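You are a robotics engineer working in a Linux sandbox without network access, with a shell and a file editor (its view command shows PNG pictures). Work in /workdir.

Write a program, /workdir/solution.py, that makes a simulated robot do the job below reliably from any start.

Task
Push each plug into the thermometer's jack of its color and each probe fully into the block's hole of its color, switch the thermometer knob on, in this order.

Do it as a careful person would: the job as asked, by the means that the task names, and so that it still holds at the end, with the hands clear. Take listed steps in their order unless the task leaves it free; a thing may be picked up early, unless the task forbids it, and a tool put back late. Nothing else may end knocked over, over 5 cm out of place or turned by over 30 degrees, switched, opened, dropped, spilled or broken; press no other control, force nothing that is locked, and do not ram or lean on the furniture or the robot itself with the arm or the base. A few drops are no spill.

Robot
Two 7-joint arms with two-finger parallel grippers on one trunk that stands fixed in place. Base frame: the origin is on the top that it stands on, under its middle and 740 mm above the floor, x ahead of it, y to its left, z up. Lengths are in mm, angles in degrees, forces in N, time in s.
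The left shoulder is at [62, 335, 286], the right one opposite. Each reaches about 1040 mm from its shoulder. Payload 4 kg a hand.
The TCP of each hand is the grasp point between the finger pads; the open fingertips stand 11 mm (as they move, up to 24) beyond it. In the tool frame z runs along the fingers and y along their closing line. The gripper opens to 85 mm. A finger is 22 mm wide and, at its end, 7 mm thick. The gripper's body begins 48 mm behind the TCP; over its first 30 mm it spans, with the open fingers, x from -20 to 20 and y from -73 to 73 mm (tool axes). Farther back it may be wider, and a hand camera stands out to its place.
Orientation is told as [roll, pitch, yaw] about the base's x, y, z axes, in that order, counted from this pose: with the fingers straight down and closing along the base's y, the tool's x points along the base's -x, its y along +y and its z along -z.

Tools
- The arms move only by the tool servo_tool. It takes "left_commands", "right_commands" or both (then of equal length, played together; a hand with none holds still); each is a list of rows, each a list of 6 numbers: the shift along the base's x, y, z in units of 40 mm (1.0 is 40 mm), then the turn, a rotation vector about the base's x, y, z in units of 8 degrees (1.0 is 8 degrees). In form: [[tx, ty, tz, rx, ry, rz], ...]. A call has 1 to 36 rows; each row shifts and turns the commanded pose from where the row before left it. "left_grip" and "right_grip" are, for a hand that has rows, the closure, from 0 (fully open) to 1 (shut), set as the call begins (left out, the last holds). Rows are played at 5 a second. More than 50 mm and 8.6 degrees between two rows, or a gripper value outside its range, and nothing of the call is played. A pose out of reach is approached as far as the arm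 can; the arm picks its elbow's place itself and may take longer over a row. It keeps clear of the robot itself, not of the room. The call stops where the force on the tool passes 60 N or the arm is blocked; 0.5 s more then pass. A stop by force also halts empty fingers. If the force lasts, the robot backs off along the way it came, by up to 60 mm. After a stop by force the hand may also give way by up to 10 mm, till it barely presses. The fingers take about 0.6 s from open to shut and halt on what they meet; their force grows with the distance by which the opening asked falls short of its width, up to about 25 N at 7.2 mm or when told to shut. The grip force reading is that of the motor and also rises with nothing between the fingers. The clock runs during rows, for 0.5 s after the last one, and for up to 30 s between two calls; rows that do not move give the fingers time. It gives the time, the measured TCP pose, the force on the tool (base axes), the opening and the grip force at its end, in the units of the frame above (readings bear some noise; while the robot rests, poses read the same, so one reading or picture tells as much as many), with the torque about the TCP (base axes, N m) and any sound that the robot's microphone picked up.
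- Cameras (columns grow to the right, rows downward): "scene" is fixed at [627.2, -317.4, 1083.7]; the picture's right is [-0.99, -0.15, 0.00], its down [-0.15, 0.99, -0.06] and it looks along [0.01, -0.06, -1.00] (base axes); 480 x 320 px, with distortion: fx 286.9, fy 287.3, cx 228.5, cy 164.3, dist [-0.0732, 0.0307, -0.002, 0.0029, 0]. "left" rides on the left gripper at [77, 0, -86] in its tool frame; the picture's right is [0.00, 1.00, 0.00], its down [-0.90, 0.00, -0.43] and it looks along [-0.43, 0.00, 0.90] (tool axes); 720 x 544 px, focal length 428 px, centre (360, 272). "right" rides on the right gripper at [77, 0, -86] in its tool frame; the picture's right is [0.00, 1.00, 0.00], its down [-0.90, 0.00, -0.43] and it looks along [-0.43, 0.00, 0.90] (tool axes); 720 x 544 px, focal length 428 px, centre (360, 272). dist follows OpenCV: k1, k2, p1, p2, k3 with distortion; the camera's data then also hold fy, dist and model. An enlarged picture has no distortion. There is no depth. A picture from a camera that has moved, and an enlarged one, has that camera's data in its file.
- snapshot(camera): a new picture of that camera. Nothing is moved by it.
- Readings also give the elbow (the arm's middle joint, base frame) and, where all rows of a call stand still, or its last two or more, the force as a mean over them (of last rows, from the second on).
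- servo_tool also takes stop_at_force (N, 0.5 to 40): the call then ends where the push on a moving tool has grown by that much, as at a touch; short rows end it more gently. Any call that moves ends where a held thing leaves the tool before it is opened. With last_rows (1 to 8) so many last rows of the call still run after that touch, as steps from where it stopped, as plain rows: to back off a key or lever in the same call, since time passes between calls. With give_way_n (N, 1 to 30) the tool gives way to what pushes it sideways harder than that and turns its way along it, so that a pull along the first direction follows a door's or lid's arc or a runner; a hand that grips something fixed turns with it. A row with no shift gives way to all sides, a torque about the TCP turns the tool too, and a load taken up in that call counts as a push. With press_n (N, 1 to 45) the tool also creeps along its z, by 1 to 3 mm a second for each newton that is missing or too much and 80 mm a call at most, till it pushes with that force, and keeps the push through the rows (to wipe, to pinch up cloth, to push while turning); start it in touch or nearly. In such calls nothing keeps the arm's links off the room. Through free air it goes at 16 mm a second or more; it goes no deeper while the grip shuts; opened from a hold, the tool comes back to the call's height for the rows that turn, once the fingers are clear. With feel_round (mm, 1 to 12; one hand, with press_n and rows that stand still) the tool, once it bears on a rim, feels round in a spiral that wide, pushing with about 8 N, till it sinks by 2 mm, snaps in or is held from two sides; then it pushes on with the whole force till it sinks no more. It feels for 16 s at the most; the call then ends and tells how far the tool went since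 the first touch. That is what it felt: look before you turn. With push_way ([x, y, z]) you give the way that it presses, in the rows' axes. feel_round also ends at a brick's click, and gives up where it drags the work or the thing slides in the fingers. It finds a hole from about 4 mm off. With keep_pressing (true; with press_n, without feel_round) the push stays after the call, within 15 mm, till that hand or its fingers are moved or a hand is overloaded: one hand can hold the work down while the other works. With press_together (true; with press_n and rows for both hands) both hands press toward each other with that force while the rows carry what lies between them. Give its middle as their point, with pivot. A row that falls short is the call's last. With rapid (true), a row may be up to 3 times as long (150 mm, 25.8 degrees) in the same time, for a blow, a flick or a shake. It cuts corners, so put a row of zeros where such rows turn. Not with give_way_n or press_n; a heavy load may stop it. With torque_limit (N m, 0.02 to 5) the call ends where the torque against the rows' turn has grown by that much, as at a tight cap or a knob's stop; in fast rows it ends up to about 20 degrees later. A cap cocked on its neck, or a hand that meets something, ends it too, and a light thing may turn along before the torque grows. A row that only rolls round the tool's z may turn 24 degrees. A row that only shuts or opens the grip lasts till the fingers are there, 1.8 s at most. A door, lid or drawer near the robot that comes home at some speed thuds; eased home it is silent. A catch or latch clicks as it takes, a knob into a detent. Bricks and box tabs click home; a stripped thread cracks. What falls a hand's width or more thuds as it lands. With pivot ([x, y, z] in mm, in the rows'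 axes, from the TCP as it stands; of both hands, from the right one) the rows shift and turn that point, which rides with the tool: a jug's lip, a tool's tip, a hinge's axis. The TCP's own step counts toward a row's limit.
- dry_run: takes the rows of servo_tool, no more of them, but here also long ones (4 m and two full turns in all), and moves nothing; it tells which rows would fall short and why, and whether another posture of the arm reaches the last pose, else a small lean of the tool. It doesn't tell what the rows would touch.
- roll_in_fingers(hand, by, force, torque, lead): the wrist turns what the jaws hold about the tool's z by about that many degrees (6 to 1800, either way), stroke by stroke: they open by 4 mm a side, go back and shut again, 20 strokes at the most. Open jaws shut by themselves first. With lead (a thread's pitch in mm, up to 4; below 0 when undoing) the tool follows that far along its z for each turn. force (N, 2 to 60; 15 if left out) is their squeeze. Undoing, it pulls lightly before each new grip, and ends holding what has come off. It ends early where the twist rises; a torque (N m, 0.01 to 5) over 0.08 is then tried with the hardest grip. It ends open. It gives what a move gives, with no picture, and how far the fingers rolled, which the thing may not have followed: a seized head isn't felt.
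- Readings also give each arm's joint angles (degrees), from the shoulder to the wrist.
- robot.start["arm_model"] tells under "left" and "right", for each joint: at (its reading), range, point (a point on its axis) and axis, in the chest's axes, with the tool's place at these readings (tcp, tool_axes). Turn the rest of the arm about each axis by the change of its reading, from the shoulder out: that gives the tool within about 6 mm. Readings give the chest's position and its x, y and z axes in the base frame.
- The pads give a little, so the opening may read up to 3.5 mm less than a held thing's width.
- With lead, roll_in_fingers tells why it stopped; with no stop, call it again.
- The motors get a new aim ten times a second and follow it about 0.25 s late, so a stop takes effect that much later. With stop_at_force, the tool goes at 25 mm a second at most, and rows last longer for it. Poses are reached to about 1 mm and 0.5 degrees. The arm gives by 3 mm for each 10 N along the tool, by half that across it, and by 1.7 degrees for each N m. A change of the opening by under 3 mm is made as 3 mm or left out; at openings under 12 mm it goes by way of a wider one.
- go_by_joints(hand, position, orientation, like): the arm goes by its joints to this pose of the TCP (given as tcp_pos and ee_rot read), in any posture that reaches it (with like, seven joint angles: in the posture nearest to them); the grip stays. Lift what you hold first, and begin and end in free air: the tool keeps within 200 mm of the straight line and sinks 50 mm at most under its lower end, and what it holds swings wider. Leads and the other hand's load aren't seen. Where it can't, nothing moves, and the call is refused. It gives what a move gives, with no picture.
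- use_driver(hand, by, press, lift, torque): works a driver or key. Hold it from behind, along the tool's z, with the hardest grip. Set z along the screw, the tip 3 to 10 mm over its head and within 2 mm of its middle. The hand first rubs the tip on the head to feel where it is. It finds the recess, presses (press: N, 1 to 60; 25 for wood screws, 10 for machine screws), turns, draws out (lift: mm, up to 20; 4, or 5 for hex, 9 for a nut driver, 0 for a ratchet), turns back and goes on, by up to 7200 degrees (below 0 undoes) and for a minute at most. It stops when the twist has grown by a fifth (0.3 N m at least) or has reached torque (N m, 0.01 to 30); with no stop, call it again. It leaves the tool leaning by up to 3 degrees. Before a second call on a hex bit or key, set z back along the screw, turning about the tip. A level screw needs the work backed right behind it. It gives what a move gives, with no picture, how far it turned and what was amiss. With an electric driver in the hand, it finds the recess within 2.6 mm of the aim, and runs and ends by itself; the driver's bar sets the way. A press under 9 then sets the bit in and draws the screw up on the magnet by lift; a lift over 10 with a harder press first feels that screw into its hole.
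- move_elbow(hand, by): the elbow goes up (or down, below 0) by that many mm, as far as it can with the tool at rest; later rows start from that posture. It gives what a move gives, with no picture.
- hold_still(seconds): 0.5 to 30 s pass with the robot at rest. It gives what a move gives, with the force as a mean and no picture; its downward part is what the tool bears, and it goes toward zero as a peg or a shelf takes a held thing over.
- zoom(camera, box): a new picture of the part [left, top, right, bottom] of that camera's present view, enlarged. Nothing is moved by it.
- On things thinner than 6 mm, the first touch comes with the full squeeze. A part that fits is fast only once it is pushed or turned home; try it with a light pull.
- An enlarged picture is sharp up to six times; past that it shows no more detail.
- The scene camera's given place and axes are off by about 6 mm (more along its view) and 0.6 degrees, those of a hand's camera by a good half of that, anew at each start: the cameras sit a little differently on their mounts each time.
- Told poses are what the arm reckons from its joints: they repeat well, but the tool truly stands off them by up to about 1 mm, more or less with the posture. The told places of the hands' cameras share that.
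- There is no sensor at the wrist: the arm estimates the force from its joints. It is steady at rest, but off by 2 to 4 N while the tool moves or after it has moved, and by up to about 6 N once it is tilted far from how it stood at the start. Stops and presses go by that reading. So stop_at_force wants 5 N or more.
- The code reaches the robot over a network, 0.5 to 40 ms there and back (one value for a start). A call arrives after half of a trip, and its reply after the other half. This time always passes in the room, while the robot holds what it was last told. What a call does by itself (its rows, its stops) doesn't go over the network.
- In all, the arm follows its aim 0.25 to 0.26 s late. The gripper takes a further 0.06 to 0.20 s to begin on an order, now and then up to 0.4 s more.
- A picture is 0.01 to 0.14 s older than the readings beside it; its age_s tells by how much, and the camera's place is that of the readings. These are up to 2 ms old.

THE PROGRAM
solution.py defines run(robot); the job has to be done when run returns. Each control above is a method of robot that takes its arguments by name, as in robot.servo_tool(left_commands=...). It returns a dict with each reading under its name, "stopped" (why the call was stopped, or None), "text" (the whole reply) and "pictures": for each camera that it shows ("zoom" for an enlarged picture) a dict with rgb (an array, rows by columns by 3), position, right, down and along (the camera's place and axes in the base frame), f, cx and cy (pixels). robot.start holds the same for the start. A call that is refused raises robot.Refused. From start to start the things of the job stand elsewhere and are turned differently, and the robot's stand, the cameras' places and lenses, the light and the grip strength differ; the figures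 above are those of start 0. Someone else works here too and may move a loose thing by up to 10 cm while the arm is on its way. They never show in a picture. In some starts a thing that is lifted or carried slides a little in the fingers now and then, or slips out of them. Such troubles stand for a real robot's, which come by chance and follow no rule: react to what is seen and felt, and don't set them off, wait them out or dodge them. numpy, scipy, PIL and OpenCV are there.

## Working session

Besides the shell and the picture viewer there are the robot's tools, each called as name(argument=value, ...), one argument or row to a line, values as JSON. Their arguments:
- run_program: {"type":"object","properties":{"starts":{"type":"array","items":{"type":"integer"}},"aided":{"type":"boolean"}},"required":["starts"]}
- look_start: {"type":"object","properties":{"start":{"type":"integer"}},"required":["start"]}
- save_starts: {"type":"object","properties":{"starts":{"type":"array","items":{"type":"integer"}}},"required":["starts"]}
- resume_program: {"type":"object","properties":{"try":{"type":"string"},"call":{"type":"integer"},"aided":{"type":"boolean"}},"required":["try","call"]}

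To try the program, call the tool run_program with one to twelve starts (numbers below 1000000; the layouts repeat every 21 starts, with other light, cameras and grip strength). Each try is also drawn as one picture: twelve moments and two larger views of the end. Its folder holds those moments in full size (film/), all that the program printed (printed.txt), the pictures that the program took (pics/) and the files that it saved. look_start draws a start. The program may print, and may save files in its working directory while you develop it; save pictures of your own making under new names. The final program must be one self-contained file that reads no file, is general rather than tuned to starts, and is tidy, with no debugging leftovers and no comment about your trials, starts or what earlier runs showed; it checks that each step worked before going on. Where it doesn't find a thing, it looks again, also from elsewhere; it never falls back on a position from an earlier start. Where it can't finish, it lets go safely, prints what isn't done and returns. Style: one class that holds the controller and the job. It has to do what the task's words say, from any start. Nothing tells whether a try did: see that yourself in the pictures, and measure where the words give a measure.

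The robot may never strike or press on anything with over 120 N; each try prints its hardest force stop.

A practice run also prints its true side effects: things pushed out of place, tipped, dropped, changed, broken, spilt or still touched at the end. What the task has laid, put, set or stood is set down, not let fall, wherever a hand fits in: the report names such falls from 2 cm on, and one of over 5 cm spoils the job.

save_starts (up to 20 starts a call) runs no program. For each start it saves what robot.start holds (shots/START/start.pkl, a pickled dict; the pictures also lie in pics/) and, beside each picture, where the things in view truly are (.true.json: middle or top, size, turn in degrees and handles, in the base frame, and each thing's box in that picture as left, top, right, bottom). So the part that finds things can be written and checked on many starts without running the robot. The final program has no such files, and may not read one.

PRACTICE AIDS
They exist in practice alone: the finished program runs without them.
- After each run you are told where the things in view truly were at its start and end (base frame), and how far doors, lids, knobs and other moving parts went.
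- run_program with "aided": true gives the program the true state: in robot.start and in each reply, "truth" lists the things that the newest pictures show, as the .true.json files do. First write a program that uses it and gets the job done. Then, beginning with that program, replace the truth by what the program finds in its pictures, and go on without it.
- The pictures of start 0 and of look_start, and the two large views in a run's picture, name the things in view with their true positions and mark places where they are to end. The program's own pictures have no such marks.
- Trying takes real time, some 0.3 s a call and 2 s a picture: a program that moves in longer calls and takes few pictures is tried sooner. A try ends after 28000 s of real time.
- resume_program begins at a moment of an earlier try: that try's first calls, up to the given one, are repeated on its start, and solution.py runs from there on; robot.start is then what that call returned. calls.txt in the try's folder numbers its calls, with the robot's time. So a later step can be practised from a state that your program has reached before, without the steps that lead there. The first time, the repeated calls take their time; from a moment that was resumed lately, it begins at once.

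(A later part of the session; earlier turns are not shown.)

```bash
cd /workdir && cat src/d_move.py; cat src/z_dev.py
```

```text
    # ------------------------------------------------------------------ reach and clearance

    def posture(self, pose, spare=0.0):
        """Joint angles for a pose with the forearm unrolled; None near a limit or singularity."""
        tcp, axes = pose
        line = tcp - self.hand * axes[:, 2] - self.shoulder
        reach = np.linalg.norm(line)
        if not 300 < reach < self.upper + self.fore - 9 - spare:
            return None
        at_shoulder, at_wrist = (np.degrees(np.arccos((a * a + reach ** 2 - b * b) / (2 * a * reach)))
                                 for a, b in ((self.upper, self.fore), (self.fore, self.upper)))
        bend = self.angle_between(line, axes[:, 2]) - at_wrist
        if not -40 < bend < 112 - spare / 2:
            return None
        hinge = self.unit(np.cross(line, axes[:, 2]))
        arm = self.turn(hinge, -at_shoulder) @ line / reach
        roll = np.degrees(np.arctan2(axes[:, 0] @ hinge, -axes[:, 1] @ hinge))
        if abs(roll) > 160 - spare or arm[2] < -0.2:
            return None
        swing = self.bearing(arm)
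        twist = np.degrees(np.arctan2(hinge @ np.cross(self.heading(swing + 90), arm),
                                      hinge @ self.heading(swing + 90)))
        return np.array([swing, self.angle_between(arm, UP), twist, at_shoulder + at_wrist, 0, bend, roll])

    def strain(self, pose):
        """A cost for poses close to the shoulder, or with the wrist straight or rolled far."""
        joints = self.posture(pose)
        return 1.5 * max(0, joints[3] - 108) + 0.5 * max(0, 10 - joints[5]) + max(0, -100 - joints[6])

    def hand_balls(self, opening):
        """Balls (x, y, z, radius in the tool frame) that cover the fingers, and the rest."""
        tip, half = self.finger_reach(opening), opening / 2
        fingers = [(x, side * (half + 3.5), tip - z, 4.5)
                   for x, side, z in product((-7, 0, 7), (-1, 1), (4, 12, 20, 28))]
        body = [(0, side * y, z, radius) for side in (-1, 1) for y, z, radius in (
            (half + 9, tip - 32, 12), (half + 17, tip - 54, 14), (half / 2 + 38, -55, 15),
            (52, -74, 17), (24, -68, 21), (0, -68, 21))]
        body += [(x, y, z, 6) for x, y, z in product((75, 93), (-9, 9), (-106, -84))]
        body += [(58, y, -148, 26) for y in (-26, 0, 26)]
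        body += [(-42, y, z, 15) for y, z in product((-10, 10), (-97, -120))]
        body += [(0, 0, -z, 46) for z in range(125, 330, 40)]
        return np.array(fingers, float), np.array(body, float)

    def rod_distance(self, points, part):
        """How far points are from a part's surface."""
        size = self.PARTS[part.kind]
        offset = points - part.centre
        along = offset @ part.axis
        return np.min([np.linalg.norm(offset - np.clip(along, low, high)[:, None] * part.axis, axis=1) - radius
                       for low, high, radius in ((3 - size.half, size.half, size.radius),
                                                 (-size.half - size.pin, size.half + 10, 2.2))], 0)

    def clearance(self, pose, balls, table=True):
        """The least gap between balls on the tool and the table, wall, racks and seated parts."""
        points = pose[0] + balls[:, :3] @ pose[1].T
        gaps = [points[:, 2] if table else np.full(len(points), np.inf)]
        if self.table:
            inward = (points - self.table.front) @ self.table.inward
            gaps.append(self.TABLE_DEPTH - inward)
            # Nothing is known of the room beside the table, so the arm does not stretch out there.
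            gaps.append(np.maximum(inward + 110, 850 - np.linalg.norm((points - self.shoulder)[:, :2], axis=1)))
        boxes = [(self.on_rack(rack, 0, (rack.back - rack.front) / 2), rack.yaw, self.RACK_HALF,
                  (rack.back + rack.front) / 2, rack.top) for rack in self.racks.values()]
        if "plug" in self.racks:
            meter = self.racks["plug"]
            boxes.append((self.on_rack(meter, *self.KNOB_PLACE), meter.yaw, 8, 15, self.KNOB_TOP))
        for centre, yaw, length, width, top in boxes:
            local = np.abs((points - centre) @ self.turn(UP, yaw)) - (length, width, 0)
            local[:, 2] = points[:, 2] - top
            gaps.append(np.linalg.norm(np.maximum(local, 0), axis=1) + np.minimum(local.max(1), 0))
        gaps += [self.rod_distance(points, self.seated_part(*name)) for name in self.seated]
        return float((np.min(gaps, 0) - balls[:, 3]).min())

    @staticmethod
    def between(start, end, about, step, turn=7.5):
        """Poses from after `start` up to `end` that carry the tool's point `about` straight."""
        first, last = (tcp + axes @ about for tcp, axes in (start, end))
        spin = Rotation.from_matrix(end[1] @ start[1].T).as_rotvec(degrees=True)
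        length = np.linalg.norm(last - first) + np.radians(np.linalg.norm(spin)) * np.linalg.norm(about)
        count = int(max(1, np.ceil(length / step), np.ceil(np.linalg.norm(spin) / turn)))
        shares = np.arange(1, count + 1) / count
        turned = Rotation.from_rotvec(np.outer(shares, spin), degrees=True).as_matrix() @ start[1]
        return [(first + share * (last - first) - axes @ about, axes) for share, axes in zip(shares, turned)]

    def drawn_in(self, poses, about, centre, limit):
        """The poses, shifted level so that the tool's point `about` strays no farther from
        `centre` than `limit`, or than it is in the first or last of them."""
        offsets = [tcp + axes @ about - centre for tcp, axes in poses]
        limit = max(limit, np.linalg.norm(offsets[0]), np.linalg.norm(offsets[-1]))
        excess = [np.linalg.norm(offset[:2]) - np.sqrt(max(limit ** 2 - offset[2] ** 2, 0)) for offset in offsets]
        return [(tcp - max(over, 0) * self.unit(offset * (1, 1, 0)), axes)
                for (tcp, axes), offset, over in zip(poses, offsets, excess)]

    def raised(self, pose, level, draw, ease):
        """A pose lifted to `level`, drawn toward the shoulder and eased toward an unbent wrist."""
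        tcp, axes = pose
        lift, outward = max(level - tcp[2], 0), self.unit((tcp - self.shoulder) * (1, 1, 0))
        easy = self.unit(outward / 2 - UP)
        tilt = self.turn(self.unit(np.cross(axes[:, 2], easy)),
                         ease * min(lift / 80, 1) * self.angle_between(axes[:, 2], easy))
        return tcp + lift * UP - outward * min(draw, lift / 2), tilt @ axes

    def route(self, goal, height):
        """Poses that lead to the goal at `height` or as much above it as needed; None if none."""
        start, balls = (self.tcp, self.axes), np.vstack(self.hand_balls(self.opening))
        if self.held:
            size = self.PARTS[self.held.kind]
            rod = self.held.centre + np.outer(np.linspace(2 - size.half - size.pin, size.half, 9), self.held.axis)
            balls = np.vstack([balls, np.c_[rod, np.full(9, 3.0)]])
        margin = min(8.0, self.clearance(start, balls) - 1.5, self.clearance(goal, balls) - 1.5)
        middle = (start[0] + goal[0]) / 2
        outward = self.unit((middle - self.shoulder) * (1, 1, 0))
        upright = (self.shoulder * (1, 1, 0) + outward * min(540, (middle - self.shoulder) @ outward)
                   + middle[2] * UP, self.leaning(outward, UP, 0))
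        for ease, via, rise, draw in product((0, 0.4, 0.8), ([], [upright]), (0, 30, 70, 120, 180), (0, 60)):
            level = max(height, min(start[0][2], goal[0][2])) + rise
            stops = [start] + [self.raised(pose, level, draw, ease) for pose in [start] + via + [goal]] + [goal]
            poses = [start] + [pose for a, b in zip(stops, stops[1:]) if a[0] is not b[0]
                               for pose in self.between(a, b, np.zeros(3), 22 if self.held else 36)]
            poses = self.drawn_in(poses, -self.hand * UP, self.shoulder, self.upper + self.fore - 25)
            if self.held and (self.held.colour, "plug") in self.seated:
                poses = self.drawn_in(poses, self.held.centre + 30 * self.held.axis,
                                      self.socket(self.racks["plug"], self.held.colour) + 40 * UP, self.SLACK_REACH)
            poses = [pose for a, b in zip(poses, poses[1:]) for pose in self.between(a, b, np.zeros(3), 45, 8)]
            joints = [self.posture(pose) for pose in poses]
            wound = np.sum(self.wrap(np.diff([self.bearing(axes[:, 1]) for _, axes in poses])))
            if (all(q is not None for q in joints[6:] + joints[-1:]) and not (self.held and abs(wound) > 240)
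                    and np.all(np.abs(np.diff([q[6] for q in joints if q is not None])) < 60)
                    and all(self.clearance(pose, balls) >= margin for pose in poses)):
                return poses
        return None

    # ------------------------------------------------------------------ motion

    def read(self, reply):
        self.tcp = np.array(reply["right_tcp_pos"], float)
        self.axes = (Rotation.from_euler("xyz", reply["right_ee_rot"], degrees=True).as_matrix()
                     @ np.diag([-1.0, 1.0, -1.0]))
        self.opening, self.joints = reply["right_grip_width"], reply["right_joint angles"]
        self.force = np.array(reply["right_force"], float)
        return reply

    def play(self, poses, rest=0, **options):
        """Leads the tool through poses, then rests for some rows. Returns the last reply."""
        rows, (tcp, axes) = [], (self.tcp, self.axes)
        for pose in poses:
            spin = Rotation.from_matrix(pose[1] @ axes.T).as_rotvec(degrees=True)
            rows.append([*((pose[0] - tcp) / 40).tolist(), *(spin / 8).tolist()])
            tcp, axes = pose
        rows += [[0.0] * 6] * rest
        for first in range(0, len(rows), 36):
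            reply = self.read(self.robot.servo_tool(right_commands=rows[first:first + 36], **options))
            self.snapped |= "snap" in reply["text"]
            if reply["stopped"]:
                break
        return reply

    def move(self, pose, step=20.0, about=(0.0, 0.0, 0.0), **options):
        return self.play(self.between((self.tcp, self.axes), pose, np.array(about), step), **options)

    def shift(self, offset, step=20.0, **options):
        return self.move((self.tcp + offset, self.axes), step, **options)

    def settle(self, pose, about):
        """Moves to a pose and trims what the arm misses sideways at the tool's point `about`."""
        self.move(pose, about=about, rest=1)
        for _ in range(2):
            miss = (pose[0] + pose[1] @ about - self.tcp - self.axes @ about) * (1, 1, 0)
            if np.linalg.norm(miss) < 0.8:
                break
            self.shift(miss, rest=1)

    def open_to(self, width):
        return self.play([], rest=3, right_grip=float(np.clip(1 - width / 85, 0, 1)))

    def ease_off(self):
        """Takes back a press, which otherwise outlasts its call."""
        self.play([], rest=6, press_n=4, push_way=[0, 0, -1])

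    def lower(self, depth, early, step=3.0):
        """Lowers the hand till it touches something. True if it did.

        The force reading can jump as the arm sets off, so a touch in the first `early` mm
        only counts when it comes again.
        """
        top = self.tcp[2]
        for _ in range(3):
            touched = self.shift((top - depth - self.tcp[2]) * UP, step, stop_at_force=6)["stopped"]
            if not touched or top - self.tcp[2] > early:
                break
        return bool(touched)

    def travel(self, goal, height=0.0):
        """Goes to a pose by a clear route."""
        for _ in range(5):
            poses = self.route(goal, height)
            if poses:
                stopped = self.play(poses, rest=1)["stopped"] or ""
                self.check_hold()
                if np.linalg.norm(self.tcp - goal[0]) < 5 and np.trace(self.axes.T @ goal[1]) > 2.997:
                    return
                # A tug of the cord reads as if the part had left the fingers.
                if "left the tool" in stopped:
                    continue
            elif self.held:
                break
            self.unwind(self.tcp * (1, 1, 0) + max(self.tcp[2], 190) * UP, self.axes)
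        raise self.Setback("the hand does not get where it is sent")

    def unwind(self, tcp, axes):
        """Lifts the hand and takes it to a pose, or near it, with the arm in its usual posture."""
        self.shift(max(0, 190 - self.tcp[2]) * UP)
        angles = Rotation.from_matrix(axes @ np.diag([-1.0, 1.0, -1.0])).as_euler("xyz", degrees=True)
        for draw in (0, 60, 120):
            place = tcp + draw * self.unit((self.shoulder - tcp) * (1, 1, 0))
            joints = self.posture((place, axes))
            if joints is None:
                continue
            for like in (joints.tolist(), self.joints):
                with suppress(self.robot.Refused):
                    self.read(self.robot.go_by_joints(hand="right", position=place.tolist(),
                                                      orientation=angles.tolist(), like=like))
                    return

    def go_home(self):
        """Takes the empty hand up and back over the table's edge, with the elbow overhead."""
        outward = self.unit((self.racks["plug"].centre - self.shoulder) * (1, 1, 0))
        home = self.shoulder + 390 * outward + 50 * UP, self.leaning(outward, UP, 0)
        with suppress(self.Setback):
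            self.travel(home, self.safe_height())
        if np.abs(self.posture(home) - self.joints).max() > 60:
            self.unwind(*home)

    def check_hold(self):
        if self.held and self.opening < 0.6 * self.held_width:
            raise self.Setback("it slipped from the fingers")

    # ------------------------------------------------------------------ looking about

    def look(self):
        return self.view_of(self.robot.snapshot(camera="right")["pictures"]["right"])

    def look_closely(self, view, point):
        """An enlarged picture of a point of the tool frame, which an ordinary view helps to aim."""
        x, y = self.project(view, view.tool[0] + view.tool[1] @ point).round().astype(int).tolist()
        y = min(y, view.shade.shape[0] - 45)
        return self.view_of(self.robot.zoom(camera="right", box=[x - 60, y - 45, x + 60, y + 45])["pictures"]["zoom"])

    def safe_height(self):
        """How high the empty hand travels to pass over the cords of what is seated."""
        return max([120.0] + [self.RACKS[kind].top + 150 for _, kind in self.seated])

    def look_at(self, target, distance, tilt=12.0, swing=0.0):
        """Takes a picture of a place from about that distance, tilt and swing round it."""
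        home = self.table.yaw - 90 if self.table else self.bearing(self.shoulder - target)
        balls = np.vstack(self.hand_balls(self.opening))
        choices = product((0, 40, 90, 160), (0, -12, 12, 24), (0, -25, 25, -50, 50, -75))
        for farther, steeper, aside in sorted(choices, key=lambda c: c[0] / 3 + abs(c[1]) + abs(c[2]) / 3):
            side, slant = self.heading(home + swing + aside), np.radians(tilt + steeper)
            axes = self.leaning(UP, side, 74.5 - tilt - steeper)
            camera = target + (distance + farther) * (UP * np.cos(slant) + side * np.sin(slant))
            pose = camera - axes @ self.CAMERA, axes
            if (self.posture(pose, 10) is not None and self.clearance(pose, balls) > 30
                    and self.route(pose, self.safe_height())):
                self.travel(pose, self.safe_height())
                return self.look()
        raise self.Setback("no place to look from")

    def update_racks(self, view):
        """Measures anew the racks that the view shows, and returns their kinds."""
        seen = set()
        for kind, rack in self.racks.items():
            for half in (10, 130):
                found = self.find_rack(view, kind, rack.centre, half, rack)
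                found = found and self.refine_rack(view, found)
                if found:
                    self.racks[kind] = found
                    seen.add(kind)
                    break
        return seen

    def survey(self):
        """Finds the thermometer, the block and the table, and calibrates the hand camera."""
        for direction in (5, -20, 30, 5):
            target = (self.shoulder + 520 * self.heading(direction)) * (1, 1, 0)
            view = self.look_at(target, 520, 10 if direction else 25)
            racks = {kind: self.find_rack(view, kind, target, 320) for kind in self.RACKS}
            table = all(racks.values()) and self.find_table(view, racks["plug"])
            if table:
                break
        else:
            raise self.Setback("the thermometer and the block are not to be seen")
        self.racks, self.table = racks, table
        views, sightings = [view], [(view, rack) for rack in racks.values()]
        for distance, tilt, swing in ((300, 15, 0), (300, 8, 45), (280, 25, -60), (240, 42, 0)):
            views.append(self.look_at(sum(rack.centre for rack in self.racks.values()) / 2, distance, tilt, swing))
            sightings += [(views[-1], self.racks[kind]) for kind in self.update_racks(views[-1])]
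        mount, error = self.calibrate(sightings)
        if error > 1.2:
            raise self.Setback("the pictures of the sockets do not agree")
        self.mount = mount
        for view in views:
            view.origin, view.axes = self.mounted(view, mount)
        self.update_racks(views[1])
        self.table = self.find_table(views[0], self.racks["plug"]) or self.table

    def note_parts(self, view, colours):
        """Remembers where the view shows loose parts, and returns the names of those."""
        found = {}
        for colour in colours:
            for part in reversed(self.find_parts(view, colour)):
                found[colour, part.kind] = part
        self.loose.update(found)
        return set(found)

    def table_point(self, along, inward):
        """A point of the table, measured along it from the thermometer and in from its edge."""
        middle = (self.racks["plug"].centre - self.table.front) @ self.table.along
        return self.table.front + (middle + along) * self.table.along + inward * self.table.inward

    def sweep(self, wanted, looks=1):
        """Looks over the table, part by part, till all the wanted parts have been seen."""
        self.loose, self.overview = {}, []
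        if self.joints[1] < -20:
            self.go_home()
        for along, inward, distance, tilt, swing in ((-90, 190, 460, 8, 0), (230, 180, 430, 15, -30),
                                                     (0, 230, 380, 0, 0), (-200, 200, 380, 15, 40),
                                                     (380, 220, 400, 20, -45), (0, 80, 380, 25, 0)):
            view = self.look_at(self.table_point(along, inward), distance, tilt, swing)
            self.update_racks(view)
            self.note_parts(view, self.COLOURS)
            self.overview.append(view)
            if set(wanted) <= set(self.loose) and len(self.overview) >= looks:
                break



# ---------------- dev wrapper
import time, functools, traceback, pickle
np.set_printoptions(precision=1, suppress=True, linewidth=220)
_U=np.array([1,-1,0])/2**.5;_V=np.array([1,1,0])/2**.5
def _uv(p): p=np.asarray(p,float); return np.array([p@_U,p@_V,p[2]])
_f=open('log.txt','w')
def LOG(*a): print(*a,file=_f,flush=True)
def _fmt(x):
    if isinstance(x,Record):
        d=vars(x)
        if 'axis' in d: return '<%s %s c=%s hd=%.0f sl=%.0f%s>'%(x.colour,x.kind,_uv(x.centre),ThermometerJob.wrap(ThermometerJob.bearing(x.axis)+45),np.degrees(np.arcsin(np.clip(x.axis[2],-1,1))),' m=%.2f'%x.misfit if 'misfit' in d else '')
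        if 'lean' in d: return '<grip %d %d %d r%d cost %.0f>'%(x.lean,x.twist,x.slide,x.roll,d.get('cost',-1))
        if 'rays' in d: return '<view %s>'%d.get('n')
        if 'order' in d: return '<rack %s %s %.1f>'%(x.kind,_uv(x.centre),x.yaw+45)
    if isinstance(x,(tuple,list)): return '('+','.join(map(_fmt,x))+')'
    if isinstance(x,np.ndarray) and x.shape==(3,): return str(_uv(x))
    if isinstance(x,float): return '%.2f'%x
    return str(x)
class _Robot:
    def __init__(s,r): s.r=r; s.n=0; s.start=r.start; s.Refused=r.Refused; s.truth={}
    def __getattr__(s,name):
        def call(**k):
            s.n+=1
            out=getattr(s.r,name)(**k)
            for t in out.get('truth') or []: s.truth[t['name']]=t
            if 'right_tcp_pos' in out:
                kk={a:(len(b) if 'commands' in a else round(b,2) if isinstance(b,float) else b) for a,b in k.items()}
                LOG('    #%d t=%.0f'%(s.n,out['t']),name[:5],*['%s=%s'%(a.replace('right_','')[:7],b) for a,b in kk.items()],_uv(out['right_tcp_pos']),'q',np.round(out['right_joint angles']).astype(int),'F',_uv(out.get('right_mean force',out['right_force'])),'w',out['right_grip_width'],(out['stopped'] or '')[:90],*[l for l in out['text'].split('\n') if 'heard' in l])
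            else: LOG('    #%d'%s.n,name,k.get('camera'))
            return out
        return call
def _wrap(name):
    f=getattr(ThermometerJob,name)
    @functools.wraps(f)
    def g(self,*a,**k):
        if name in _ENTER: LOG('>',name,_fmt(a))
        try: r=f(self,*a,**k)
        except ThermometerJob.Setback as e:
            if not hasattr(e,'logged'): LOG('!!',name,e); e.logged=1
            raise
        if name in('look','look_closely'):
            r.n=self.robot.n; self._last=r.tool; LOG('  held',_fmt(self.held and self.in_room(self.held,r.tool))) if name!='look' else 0
            pickle.dump(dict(tcp=self.tcp,axes=self.axes,opening=self.opening,mount=self.mount,held=self.held,racks=dict(self.racks),seated=set(self.seated),table=self.table,span=self.span,from_right=set(self.from_right),loose=dict(self.loose),truth=dict(self.robot.truth)),open('state_%03d.pkl'%r.n,'wb'))
        elif name in _EXIT:
            LOG('<',name,_fmt(r))
            p=r[0] if name=='inspect' else r
            if isinstance(p,Record) and hasattr(p,'axis'):
                t=self.robot.truth.get(p.colour+' '+p.kind)
                if t: LOG('  truth',_uv(t['centre']),'hd',t['yaw']+135,'tilt',t.get('tilt'),'err',_uv(p.centre-p.axis*(2 if p.kind=='plug' else 30)-t['centre']))
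        if name=='touch_top':
            p=self.in_room(self.held,(self.tcp,self.axes)); h=self.held; tc=self._last[0]+self._last[1]@h.centre; ax=self._last[1]@h.axis
            t=self.robot.truth.get(p.colour+' '+p.kind)
            if t: LOG('  touched err',_uv(tc-ax*(2 if p.kind=='plug' else 30)-t['centre']))
        if name=='survey': LOG('mount',self.mount,_fmt(list(self.racks.values())),self.table.yaw)
        if name=='sweep': LOG('loose',_fmt(list(self.loose.values())))
        return r
    setattr(ThermometerJob,name,g)
_ENTER="survey examine park let_go push_on_end turn_part free_cord clear_socket sweep brush draw_out inspect hover pick lay_down seat install switch_on tow go_home".split()
_EXIT='inspect examine push_on_end find_point choose_grip fit_held calibrate find_hole cord_near standing_out find_knob enter hover lead_order'.split()
for _n in set(_ENTER+_EXIT+['look','look_closely','touch_top']):
    if hasattr(ThermometerJob,_n): _wrap(_n)
def run(robot):
    t=time.time()
    try: ThermometerJob(_Robot(robot)).run()
    except Exception as e: print('ENDED',repr(e)[:80]); LOG(traceback.format_exc())
    print('real %.0f s'%(time.time()-t))
```

```bash
cd /workdir && ls runs | tail -30; ls runs/034*; cat runs/034*/log.txt | cut -c1-190 | tail -120
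```

```text
020_start4
021_start9
022_start9
023_start2
023_start3
023_start7
023_start9
024_start7
025_start7
026_start7
027_start7
028_start7
029_start7
030_start7
031_start7
032_start0
032_start1
032_start2
032_start3
032_start4
032_start5
032_start6
032_start7
032_start8
032_start9
033_start14
033_start15
033_start16
033_start2
034_start6
calls.txt
film
film.png
log.txt
pics
printed.txt
solution.py
state_003.pkl
state_028.pkl
state_038.pkl
state_048.pkl
state_076.pkl
state_110.pkl
state_113.pkl
state_125.pkl
    #25 t=1104 servo command=3 grip=0.65 [604.8 277.5 122.9] q [  0  46 -18  73  15  62 -26] F [-1.   0.2 -0.8] w 30.0 
    #26 t=1105 servo command=4 [606.1 277.5 190.3] q [  0  43 -19  68  13  72 -24] F [ 0.6 -0.9  0.2] w 30.0 
> push_on_end ((red,probe),20)
    #27 t=1109 servo command=16 [614.5 217.1 156. ] q [-73 100 -83 113  43  16  61] F [ 3.2 -0.8 -1.8] w 30.0 
    #28 snapshot right
< standing_out 5.00
    #29 t=1111 servo command=1 grip=0.88 [614.3 225.6 144.9] q [-72 101 -82 112  44  15  62] F [ 2.1 -1.1 -0.5] w 9.9 
    #30 t=1112 servo command=3 [608.2 260.7 145.4] q [-67 101 -81 110  44  11  60] F [ 3.  -2.6 -1.7] w 9.9 
    #31 t=1113 servo command=7 stop_at=6 [607.8 261.3 137.1] q [-67 102 -81 110  44  11  62] F [ 3.4 -1.8 -0.1] w 9.9 stopped in row 5 (right hand): the force on the tool changed by as much 
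    #32 t=1116 servo command=12 press_n=20 push_wa=[0, 0, -1] [607.9 261.3 135.5] q [-67 104 -82 110  45  12  63] F [ 1.3 -1.5 17.4] w 9.9 
    #33 t=1118 servo command=6 press_n=4 push_wa=[0, 0, -1] [608.  261.7 136.4] q [-67 102 -81 110  44  11  62] F [ 2.3 -0.5  7. ] w 9.9 
    #34 t=1119 servo command=1 [608.3 261.7 137.9] q [-67 101 -81 110  44  11  61] F [ 2.5 -0.8 -2.9] w 9.9 
    #35 t=1120 servo command=3 [615.5 217.8 155.1] q [-73 101 -84 112  42  17  62] F [ 2.6  1.6 -6.4] w 9.9 
    #36 t=1122 servo command=3 grip=0.68 [615.6 217.4 155.4] q [-73 101 -84 112  42  17  61] F [ 3.  -0.2 -2. ] w 27.4 
< push_on_end 2.43
> push_on_end ((red,probe),25)
    #37 t=1123 servo command=4 [615.9 216.1 157.2] q [-73 101 -84 112  42  16  61] F [ 2.6  0.3 -1.8] w 27.4 
    #38 snapshot right
< standing_out 0.00
    #39 t=1124 servo command=1 grip=0.88 [613.1 226.7 141.7] q [-72 102 -82 112  44  15  62] F [ 2.8 -1.2 -1.3] w 9.9 
    #40 t=1126 servo command=3 [609.  260.5 142.5] q [-67 100 -81 110  43  11  61] F [ 2.7 -2.  -3.1] w 9.9 
    #41 t=1127 servo command=6 stop_at=6 [608.  261.2 137.4] q [-67 102 -81 110  44  11  62] F [ 2.5 -1.7 -1.3] w 9.9 stopped in row 5 (right hand): the force on the tool changed by as much 
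    #42 t=1130 servo command=12 press_n=25 push_wa=[0, 0, -1] [608.  261.3 135. ] q [-67 104 -81 110  44  11  63] F [ 0.  -2.1 21.3] w 10.3 
    #43 t=1132 servo command=6 press_n=4 push_wa=[0, 0, -1] [608.3 261.4 136.4] q [-67 101 -81 110  44  10  62] F [ 0.6 -1.4  7.3] w 10.3 
    #44 t=1132 servo command=1 [608.1 261.3 137.3] q [-67 101 -81 110  44  10  61] F [ 2.5 -1.4 -2.2] w 9.9 
    #45 t=1134 servo command=3 [616.  217.  155.4] q [-73 101 -83 112  42  16  62] F [ 3.1  0.1 -1.3] w 9.9 
    #46 t=1135 servo command=3 grip=0.68 [616.  217.1 155.4] q [-73 101 -83 112  42  16  62] F [ 3.2  0.1 -1.6] w 27.4 
< push_on_end 2.24
> push_on_end ((red,probe),40)
    #47 t=1136 servo command=4 [615.9 216.8 155.7] q [-73 100 -83 112  42  16  61] F [ 3.1 -0.4 -1.1] w 27.4 
    #48 snapshot right
< standing_out 3.00
    #49 t=1138 servo command=1 grip=0.88 [613.6 225.9 143.9] q [-72 101 -82 112  43  15  62] F [ 2.8 -1.5 -2. ] w 9.9 
    #50 t=1139 servo command=3 [608.1 260.6 142.8] q [-67 101 -81 110  44  10  61] F [ 3.3 -1.4 -0.6] w 9.9 
    #51 t=1140 servo command=7 stop_at=6 [607.8 260.9 137.1] q [-67 102 -81 110  44  11  62] F [ 2.9 -1.2  0.6] w 9.9 stopped in row 5 (right hand): the force on the tool changed by as much 
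    #52 t=1143 servo command=12 press_n=40 push_wa=[0, 0, -1] [608.  260.5 134.6] q [-68 106 -82 110  45  12  64] F [ 1.5 -2.6 32.6] w 10.3 
    #53 t=1145 servo command=6 press_n=4 push_wa=[0, 0, -1] [607.8 260.9 136.2] q [-67 102 -81 110  44  11  62] F [ 2.5 -1.4 11.4] w 9.9 
    #54 t=1146 servo command=1 [607.8 260.4 138.4] q [-67 102 -81 110  44  11  62] F [ 2.7 -1.  -1. ] w 9.9 
    #55 t=1147 servo command=3 [615.7 217.  155.2] q [-73 101 -83 112  42  16  62] F [ 2.4  0.7 -6.8] w 9.9 
    #56 t=1149 servo command=3 grip=0.68 [615.8 217.  155.7] q [-73 101 -83 112  42  16  62] F [ 3.6 -0.4 -1.4] w 27.4 
< push_on_end 2.27
> turn_part ((red,probe),100,0)
    #57 t=1150 servo command=3 grip=0.65 [615.8 217.  155.6] q [-73 101 -83 112  42  16  62] F [ 3.6 -0.4 -1.3] w 30.0 
    #58 t=1154 servo command=19 [605.2 276.5 183.7] q [ -2  43 -23  69  17  71 -27] F [-0.7 -0.3  0.4] w 30.0 
    #59 t=1155 servo command=3 [607.5 277.5 146.6] q [ -1  46 -22  71  18  66 -27] F [2.3 0.6 2.6] w 30.4 
    #60 t=1156 servo command=2 [606.3 277.4 146.7] q [ -1  46 -22  72  18  66 -28] F [ 3.7 -0.1  1.7] w 30.4 
    #61 t=1157 servo command=2 [606.3 277.3 146.5] q [ -1  46 -22  72  18  66 -28] F [ 4.2 -0.1  2.7] w 30.4 
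    #62 t=1158 servo command=8 stop_at=6 [606.8 277.5 146.4] q [ -1  46 -22  72  18  66 -28] F [2.5 0.3 0.1] w 30.4 stopped in row 3 (right hand): the force on the tool changed by as much as
    #63 t=1160 servo command=8 stop_at=6 [606.9 277.8 146.4] q [ -1  46 -22  72  18  66 -28] F [ 2.3 -0.4  0.1] w 30.4 stopped in row 3 (right hand): the force on the tool changed by as much
    #64 t=1161 servo command=8 stop_at=6 [607.  277.9 146.3] q [ -1  46 -22  72  18  66 -28] F [ 2.2 -1.3  1.2] w 30.4 stopped in row 4 (right hand): the force on the tool changed by as much
    #65 t=1162 servo command=4 [605.4 277.8 216.8] q [ -1  42 -22  65  16  75 -26] F [-0.1 -0.6 -0.9] w 30.0 
> turn_part ((red,probe),100,45)
    #66 t=1163 servo command=3 grip=0.65 [605.4 277.6 216.2] q [ -1  42 -22  65  16  75 -26] F [ 0.2 -0.2 -0.8] w 30.0 
    #67 t=1165 servo command=5 [605.4 277.5 182.7] q [ -1  44 -22  68  16  71 -26] F [0.  0.3 0.6] w 30.0 
    #68 t=1166 servo command=3 [607.7 276.5 153.8] q [ -1  45 -21  71  16  67 -26] F [ 0.9 -3.5 13.6] w 31.2 
    #69 t=1167 servo command=2 [606.6 277.6 154.1] q [ -1  45 -21  71  16  67 -26] F [ 2.2 -2.2 13.6] w 31.2 
    #70 t=1168 servo command=2 [606.2 278.  154.2] q [ -1  45 -21  71  16  67 -27] F [ 1.8 -2.3 14.5] w 30.8 
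    #71 t=1169 servo command=8 stop_at=6 [606.3 277.9 156.2] q [  0  45 -20  71  16  67 -27] F [-0.5 -1.8  5.9] w 30.4 stopped in row 3 (right hand): the force on the tool changed by as much
    #72 t=1170 servo command=8 stop_at=6 [606.3 278.1 156.7] q [  0  45 -20  70  16  67 -26] F [-1.6  0.4  4. ] w 30.0 stopped in row 4 (right hand): the force on the tool changed by as much
    #73 t=1172 servo command=9 stop_at=6 [606.3 278.4 156.9] q [  0  45 -20  70  16  67 -26] F [-1.6 -0.8  3.5] w 30.0 stopped in row 4 (right hand): the force on the tool changed by as much
    #74 t=1173 servo command=4 [605.3 278.5 225.5] q [  0  41 -21  64  14  77 -25] F [-0.  -0.3 -0.6] w 30.0 
> push_on_end ((red,probe),20)
    #75 t=1177 servo command=17 [616.1 217.  156.1] q [-73  99 -82 112  35  15  68] F [ 3.1 -0.3 -1.1] w 30.0 
    #76 snapshot right
< standing_out 3.50
    #77 t=1178 servo command=1 grip=0.88 [614.1 226.  143.1] q [-72 100 -80 112  36  14  69] F [ 3.  -1.3 -0.8] w 9.9 
    #78 t=1180 servo command=3 [609.  260.3 144.4] q [-67  99 -80 111  36   9  68] F [ 5.5 -3.1  1. ] w 10.3 
    #79 t=1180 servo command=2 [608.7 260.6 144.4] q [-66  99 -80 111  36   9  68] F [ 5.6 -3.3  0. ] w 10.3 
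    #80 t=1182 servo command=7 stop_at=6 [606.8 261.3 134.9] q [-66 100 -79 110  36   9  68] F [ 2.7 -1.1  0.1] w 10.3 stopped in row 6 (right hand): the force on the tool changed by as much
    #81 t=1185 servo command=12 press_n=20 push_wa=[0, 0, -1] [607.1 261.3 133.4] q [-67 102 -79 110  37  10  69] F [ 1.1 -1.7 18.1] w 10.3 
    #82 t=1187 servo command=6 press_n=4 push_wa=[0, 0, -1] [607.1 261.3 134.3] q [-66 100 -79 110  36   9  68] F [ 2.4 -1.6  6.7] w 10.3 
    #83 t=1188 servo command=1 [607.5 261.  136.4] q [-66 100 -79 110  36   9  68] F [ 1.6 -0.9 -4.8] w 10.3 
    #84 t=1189 servo command=3 [614.6 217.6 155.4] q [-73  99 -81 113  35  15  68] F [ 2.8 -0.8 -2. ] w 9.9 
    #85 t=1190 servo command=3 grip=0.68 [614.8 217.8 155.3] q [-73  99 -81 113  35  15  68] F [ 2.8 -0.8 -2. ] w 27.4 
< push_on_end 0.10
> turn_part ((purple,probe),-100,45)
    #86 t=1191 servo command=3 grip=0.65 [614.8 217.8 155.3] q [-73  99 -81 113  35  15  68] F [ 2.7 -0.8 -2. ] w 30.0 
    #87 t=1196 servo command=18 [773.2 274.1 183.5] q [-12  67 -57  28  51  96  83] F [ 0.6 -0.3  0.3] w 30.0 
    #88 t=1197 servo command=3 [773.6 275.6 145.3] q [-14  69 -59  33  53  92  80] F [1.1 0.1 0.3] w 30.0 
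    #89 t=1199 servo command=8 stop_at=6 [773.7 274.9 123.1] q [-15  70 -58  36  53  89  79] F [-0.2  0.5  2.1] w 30.0 
    #90 t=1201 servo command=4 grip=1.0 [773.1 276.  123.3] q [-15  70 -58  35  53  89  79] F [-0.4  0.2  0.5] w 13.3 
    #91 t=1208 servo command=36 [774.1 275.3 125.7] q [-14  70 -58  35  53  90  72] F [ 0.9  0.2 -1.5] w 13.7 
    #92 t=1216 servo command=36 [773.9 275.4 129.5] q [-14  70 -58  35  53  90  71] F [ 1.  -0.6 -3. ] w 13.7 
    #93 t=1224 servo command=36 [773.6 275.6 133.1] q [-14  69 -57  35  52  90  72] F [-0.1  0.1 -2.2] w 13.7 
    #94 t=1232 servo command=36 [774.  275.1 136.5] q [-14  70 -58  34  53  91  72] F [-0.2 -0.8 -1. ] w 13.7 
    #95 t=1239 servo command=36 [773.5 275.8 140.2] q [-14  69 -57  34  52  91  72] F [ 1.3  0.2 -1.8] w 13.7 
    #96 t=1247 servo command=36 [773.5 275.4 143.8] q [-14  69 -59  34  53  92  72] F [-0.1 -0.8 -1.4] w 13.7 
    #97 t=1255 servo command=36 [773.6 275.5 147.4] q [-13  69 -57  33  52  92  73] F [-0.5 -0.2 -2.3] w 13.7 
    #98 t=1262 servo command=36 [774.4 275.3 151.1] q [-13  69 -59  32  53  93  73] F [ 1.1 -0.8 -2. ] w 13.7 
    #99 t=1270 servo command=36 [774.1 275.2 154.8] q [-13  69 -59  31  53  93  73] F [ 0.7 -1.3 -3.8] w 13.7 
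    #100 t=1278 servo command=36 [774.  275.3 158.4] q [-13  69 -60  32  54  94  73] F [ 0.1 -1.  -0.1] w 13.7 
    #101 t=1279 servo command=1 [773.5 275.3 158.4] q [-13  69 -60  31  54  94  81] F [ 0.5 -1.1  1.1] w 13.7 
    #102 t=1283 servo command=16 [774.7 275.5 159.1] q [-12  66 -48  32  44  91 -17] F [ 4.2 -0.1 -0.3] w 13.3 
    #103 t=1291 servo command=36 press_n=12 push_wa=[0, 0, -1] [776.2 275.3 123.6] q [-11  66 -37  36  34  84 -24] F [ 0.1 -3.2 13. ] w 13.3 
    #104 t=1299 servo command=36 press_n=12 push_wa=[0, 0, -1] [776.2 275.4 123.6] q [ -9  65 -28  36  26  83 -21] F [ 1.3 -3.  12.4] w 13.3 
    #105 t=1300 servo command=1 press_n=12 push_wa=[0, 0, -1] [775.9 276.1 123.4] q [ -9  65 -29  36  27  83 -13] F [ 1.2 -1.9 12.8] w 13.3 
    #106 t=1301 servo command=6 press_n=4 push_wa=[0, 0, -1] [775.8 276.1 123.4] q [ -9  65 -29  36  27  83 -13] F [ 3.  -0.6  5.5] w 13.3 
    #107 t=1303 servo command=3 grip=0.65 [775.8 276.1 123.4] q [ -9  65 -29  36  27  83 -14] F [ 1.1 -0.3  0.1] w 30.0 
    #108 t=1305 servo command=4 [772.9 275.6 189.1] q [ -8  63 -29  26  25  93 -10] F [ 0.4  0.4 -0.6] w 30.0 
> push_on_end ((purple,probe),10)
    #109 t=1308 servo command=16 [783.3 213.8 156.8] q [-66 103 -94  77  28  44  78] F [ 2.4  0.1 -1.2] w 30.0 
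    #110 snapshot right
< standing_out None
    #111 t=1310 servo command=3 grip=0.0 [783.3 214.  156.8] q [-66 103 -94  77  28  44  78] F [ 2.2  0.1 -1.2] w 85.1 
    #112 t=1314 servo command=14 [772.4 223.7 217.1] q [-34  56 -61  58  38  74  32] F [ 0.2 -0.5 -0.2] w 85.1 
    #113 snapshot right
< find_hole None
    #114 t=1316 servo command=3 grip=0.68 [772.9 223.6 217.2] q [-34  56 -61  58  38  74  32] F [ 0.8 -0.5 -0.5] w 27.4 
    #115 t=1319 servo command=13 [779.7 211.  156.3] q [-66 103 -94  78  29  44  78] F [ 3.6  0.1 -1.3] w 27.4 
    #116 t=1320 servo command=1 grip=0.88 [778.2 221.2 142.1] q [-65 104 -93  78  29  43  79] F [ 2.1 -2.1 -0.5] w 10.3 
    #117 t=1321 servo command=3 [771.9 256.  142.3] q [-61 104 -93  77  30  40  78] F [ 2.7 -2.  -1. ] w 10.3 
    #118 t=1323 servo command=6 stop_at=6 [772.  255.8 134.5] q [-61 105 -93  77  30  40  80] F [ 2.4 -1.7 -0.3] w 10.3 stopped in row 6 (right hand): the force on the tool changed by as muc
    #119 t=1326 servo command=12 press_n=10 push_wa=[0, 0, -1] [772.3 255.7 134. ] q [-61 105 -93  76  29  40  80] F [ 2.2 -1.5  9. ] w 9.9 
    #120 t=1327 servo command=6 press_n=4 push_wa=[0, 0, -1] [772.3 255.8 134.3] q [-61 105 -93  77  29  40  80] F [ 2.6 -1.2  5.5] w 10.3 
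    #121 t=1328 servo command=1 [772.4 255.8 135.4] q [-61 104 -93  77  29  40  79] F [ 2.8 -1.5 -0.9] w 10.3 
    #122 t=1329 servo command=3 [779.1 212.  153.7] q [-66 103 -93  78  28  44  79] F [ 3.1 -0.6 -1.4] w 10.3 
    #123 t=1331 servo command=3 grip=0.68 [779.3 212.1 153.6] q [-66 103 -93  78  28  44  79] F [ 2.5 -0.7 -1.8] w 27.4 
< push_on_end 0.21
    #124 t=1334 servo command=13 [641.4 144.3 213.9] q [-59  41 -70 102  29  45  29] F [ 1.3  0.  -0.3] w 27.4 
    #125 snapshot right
```

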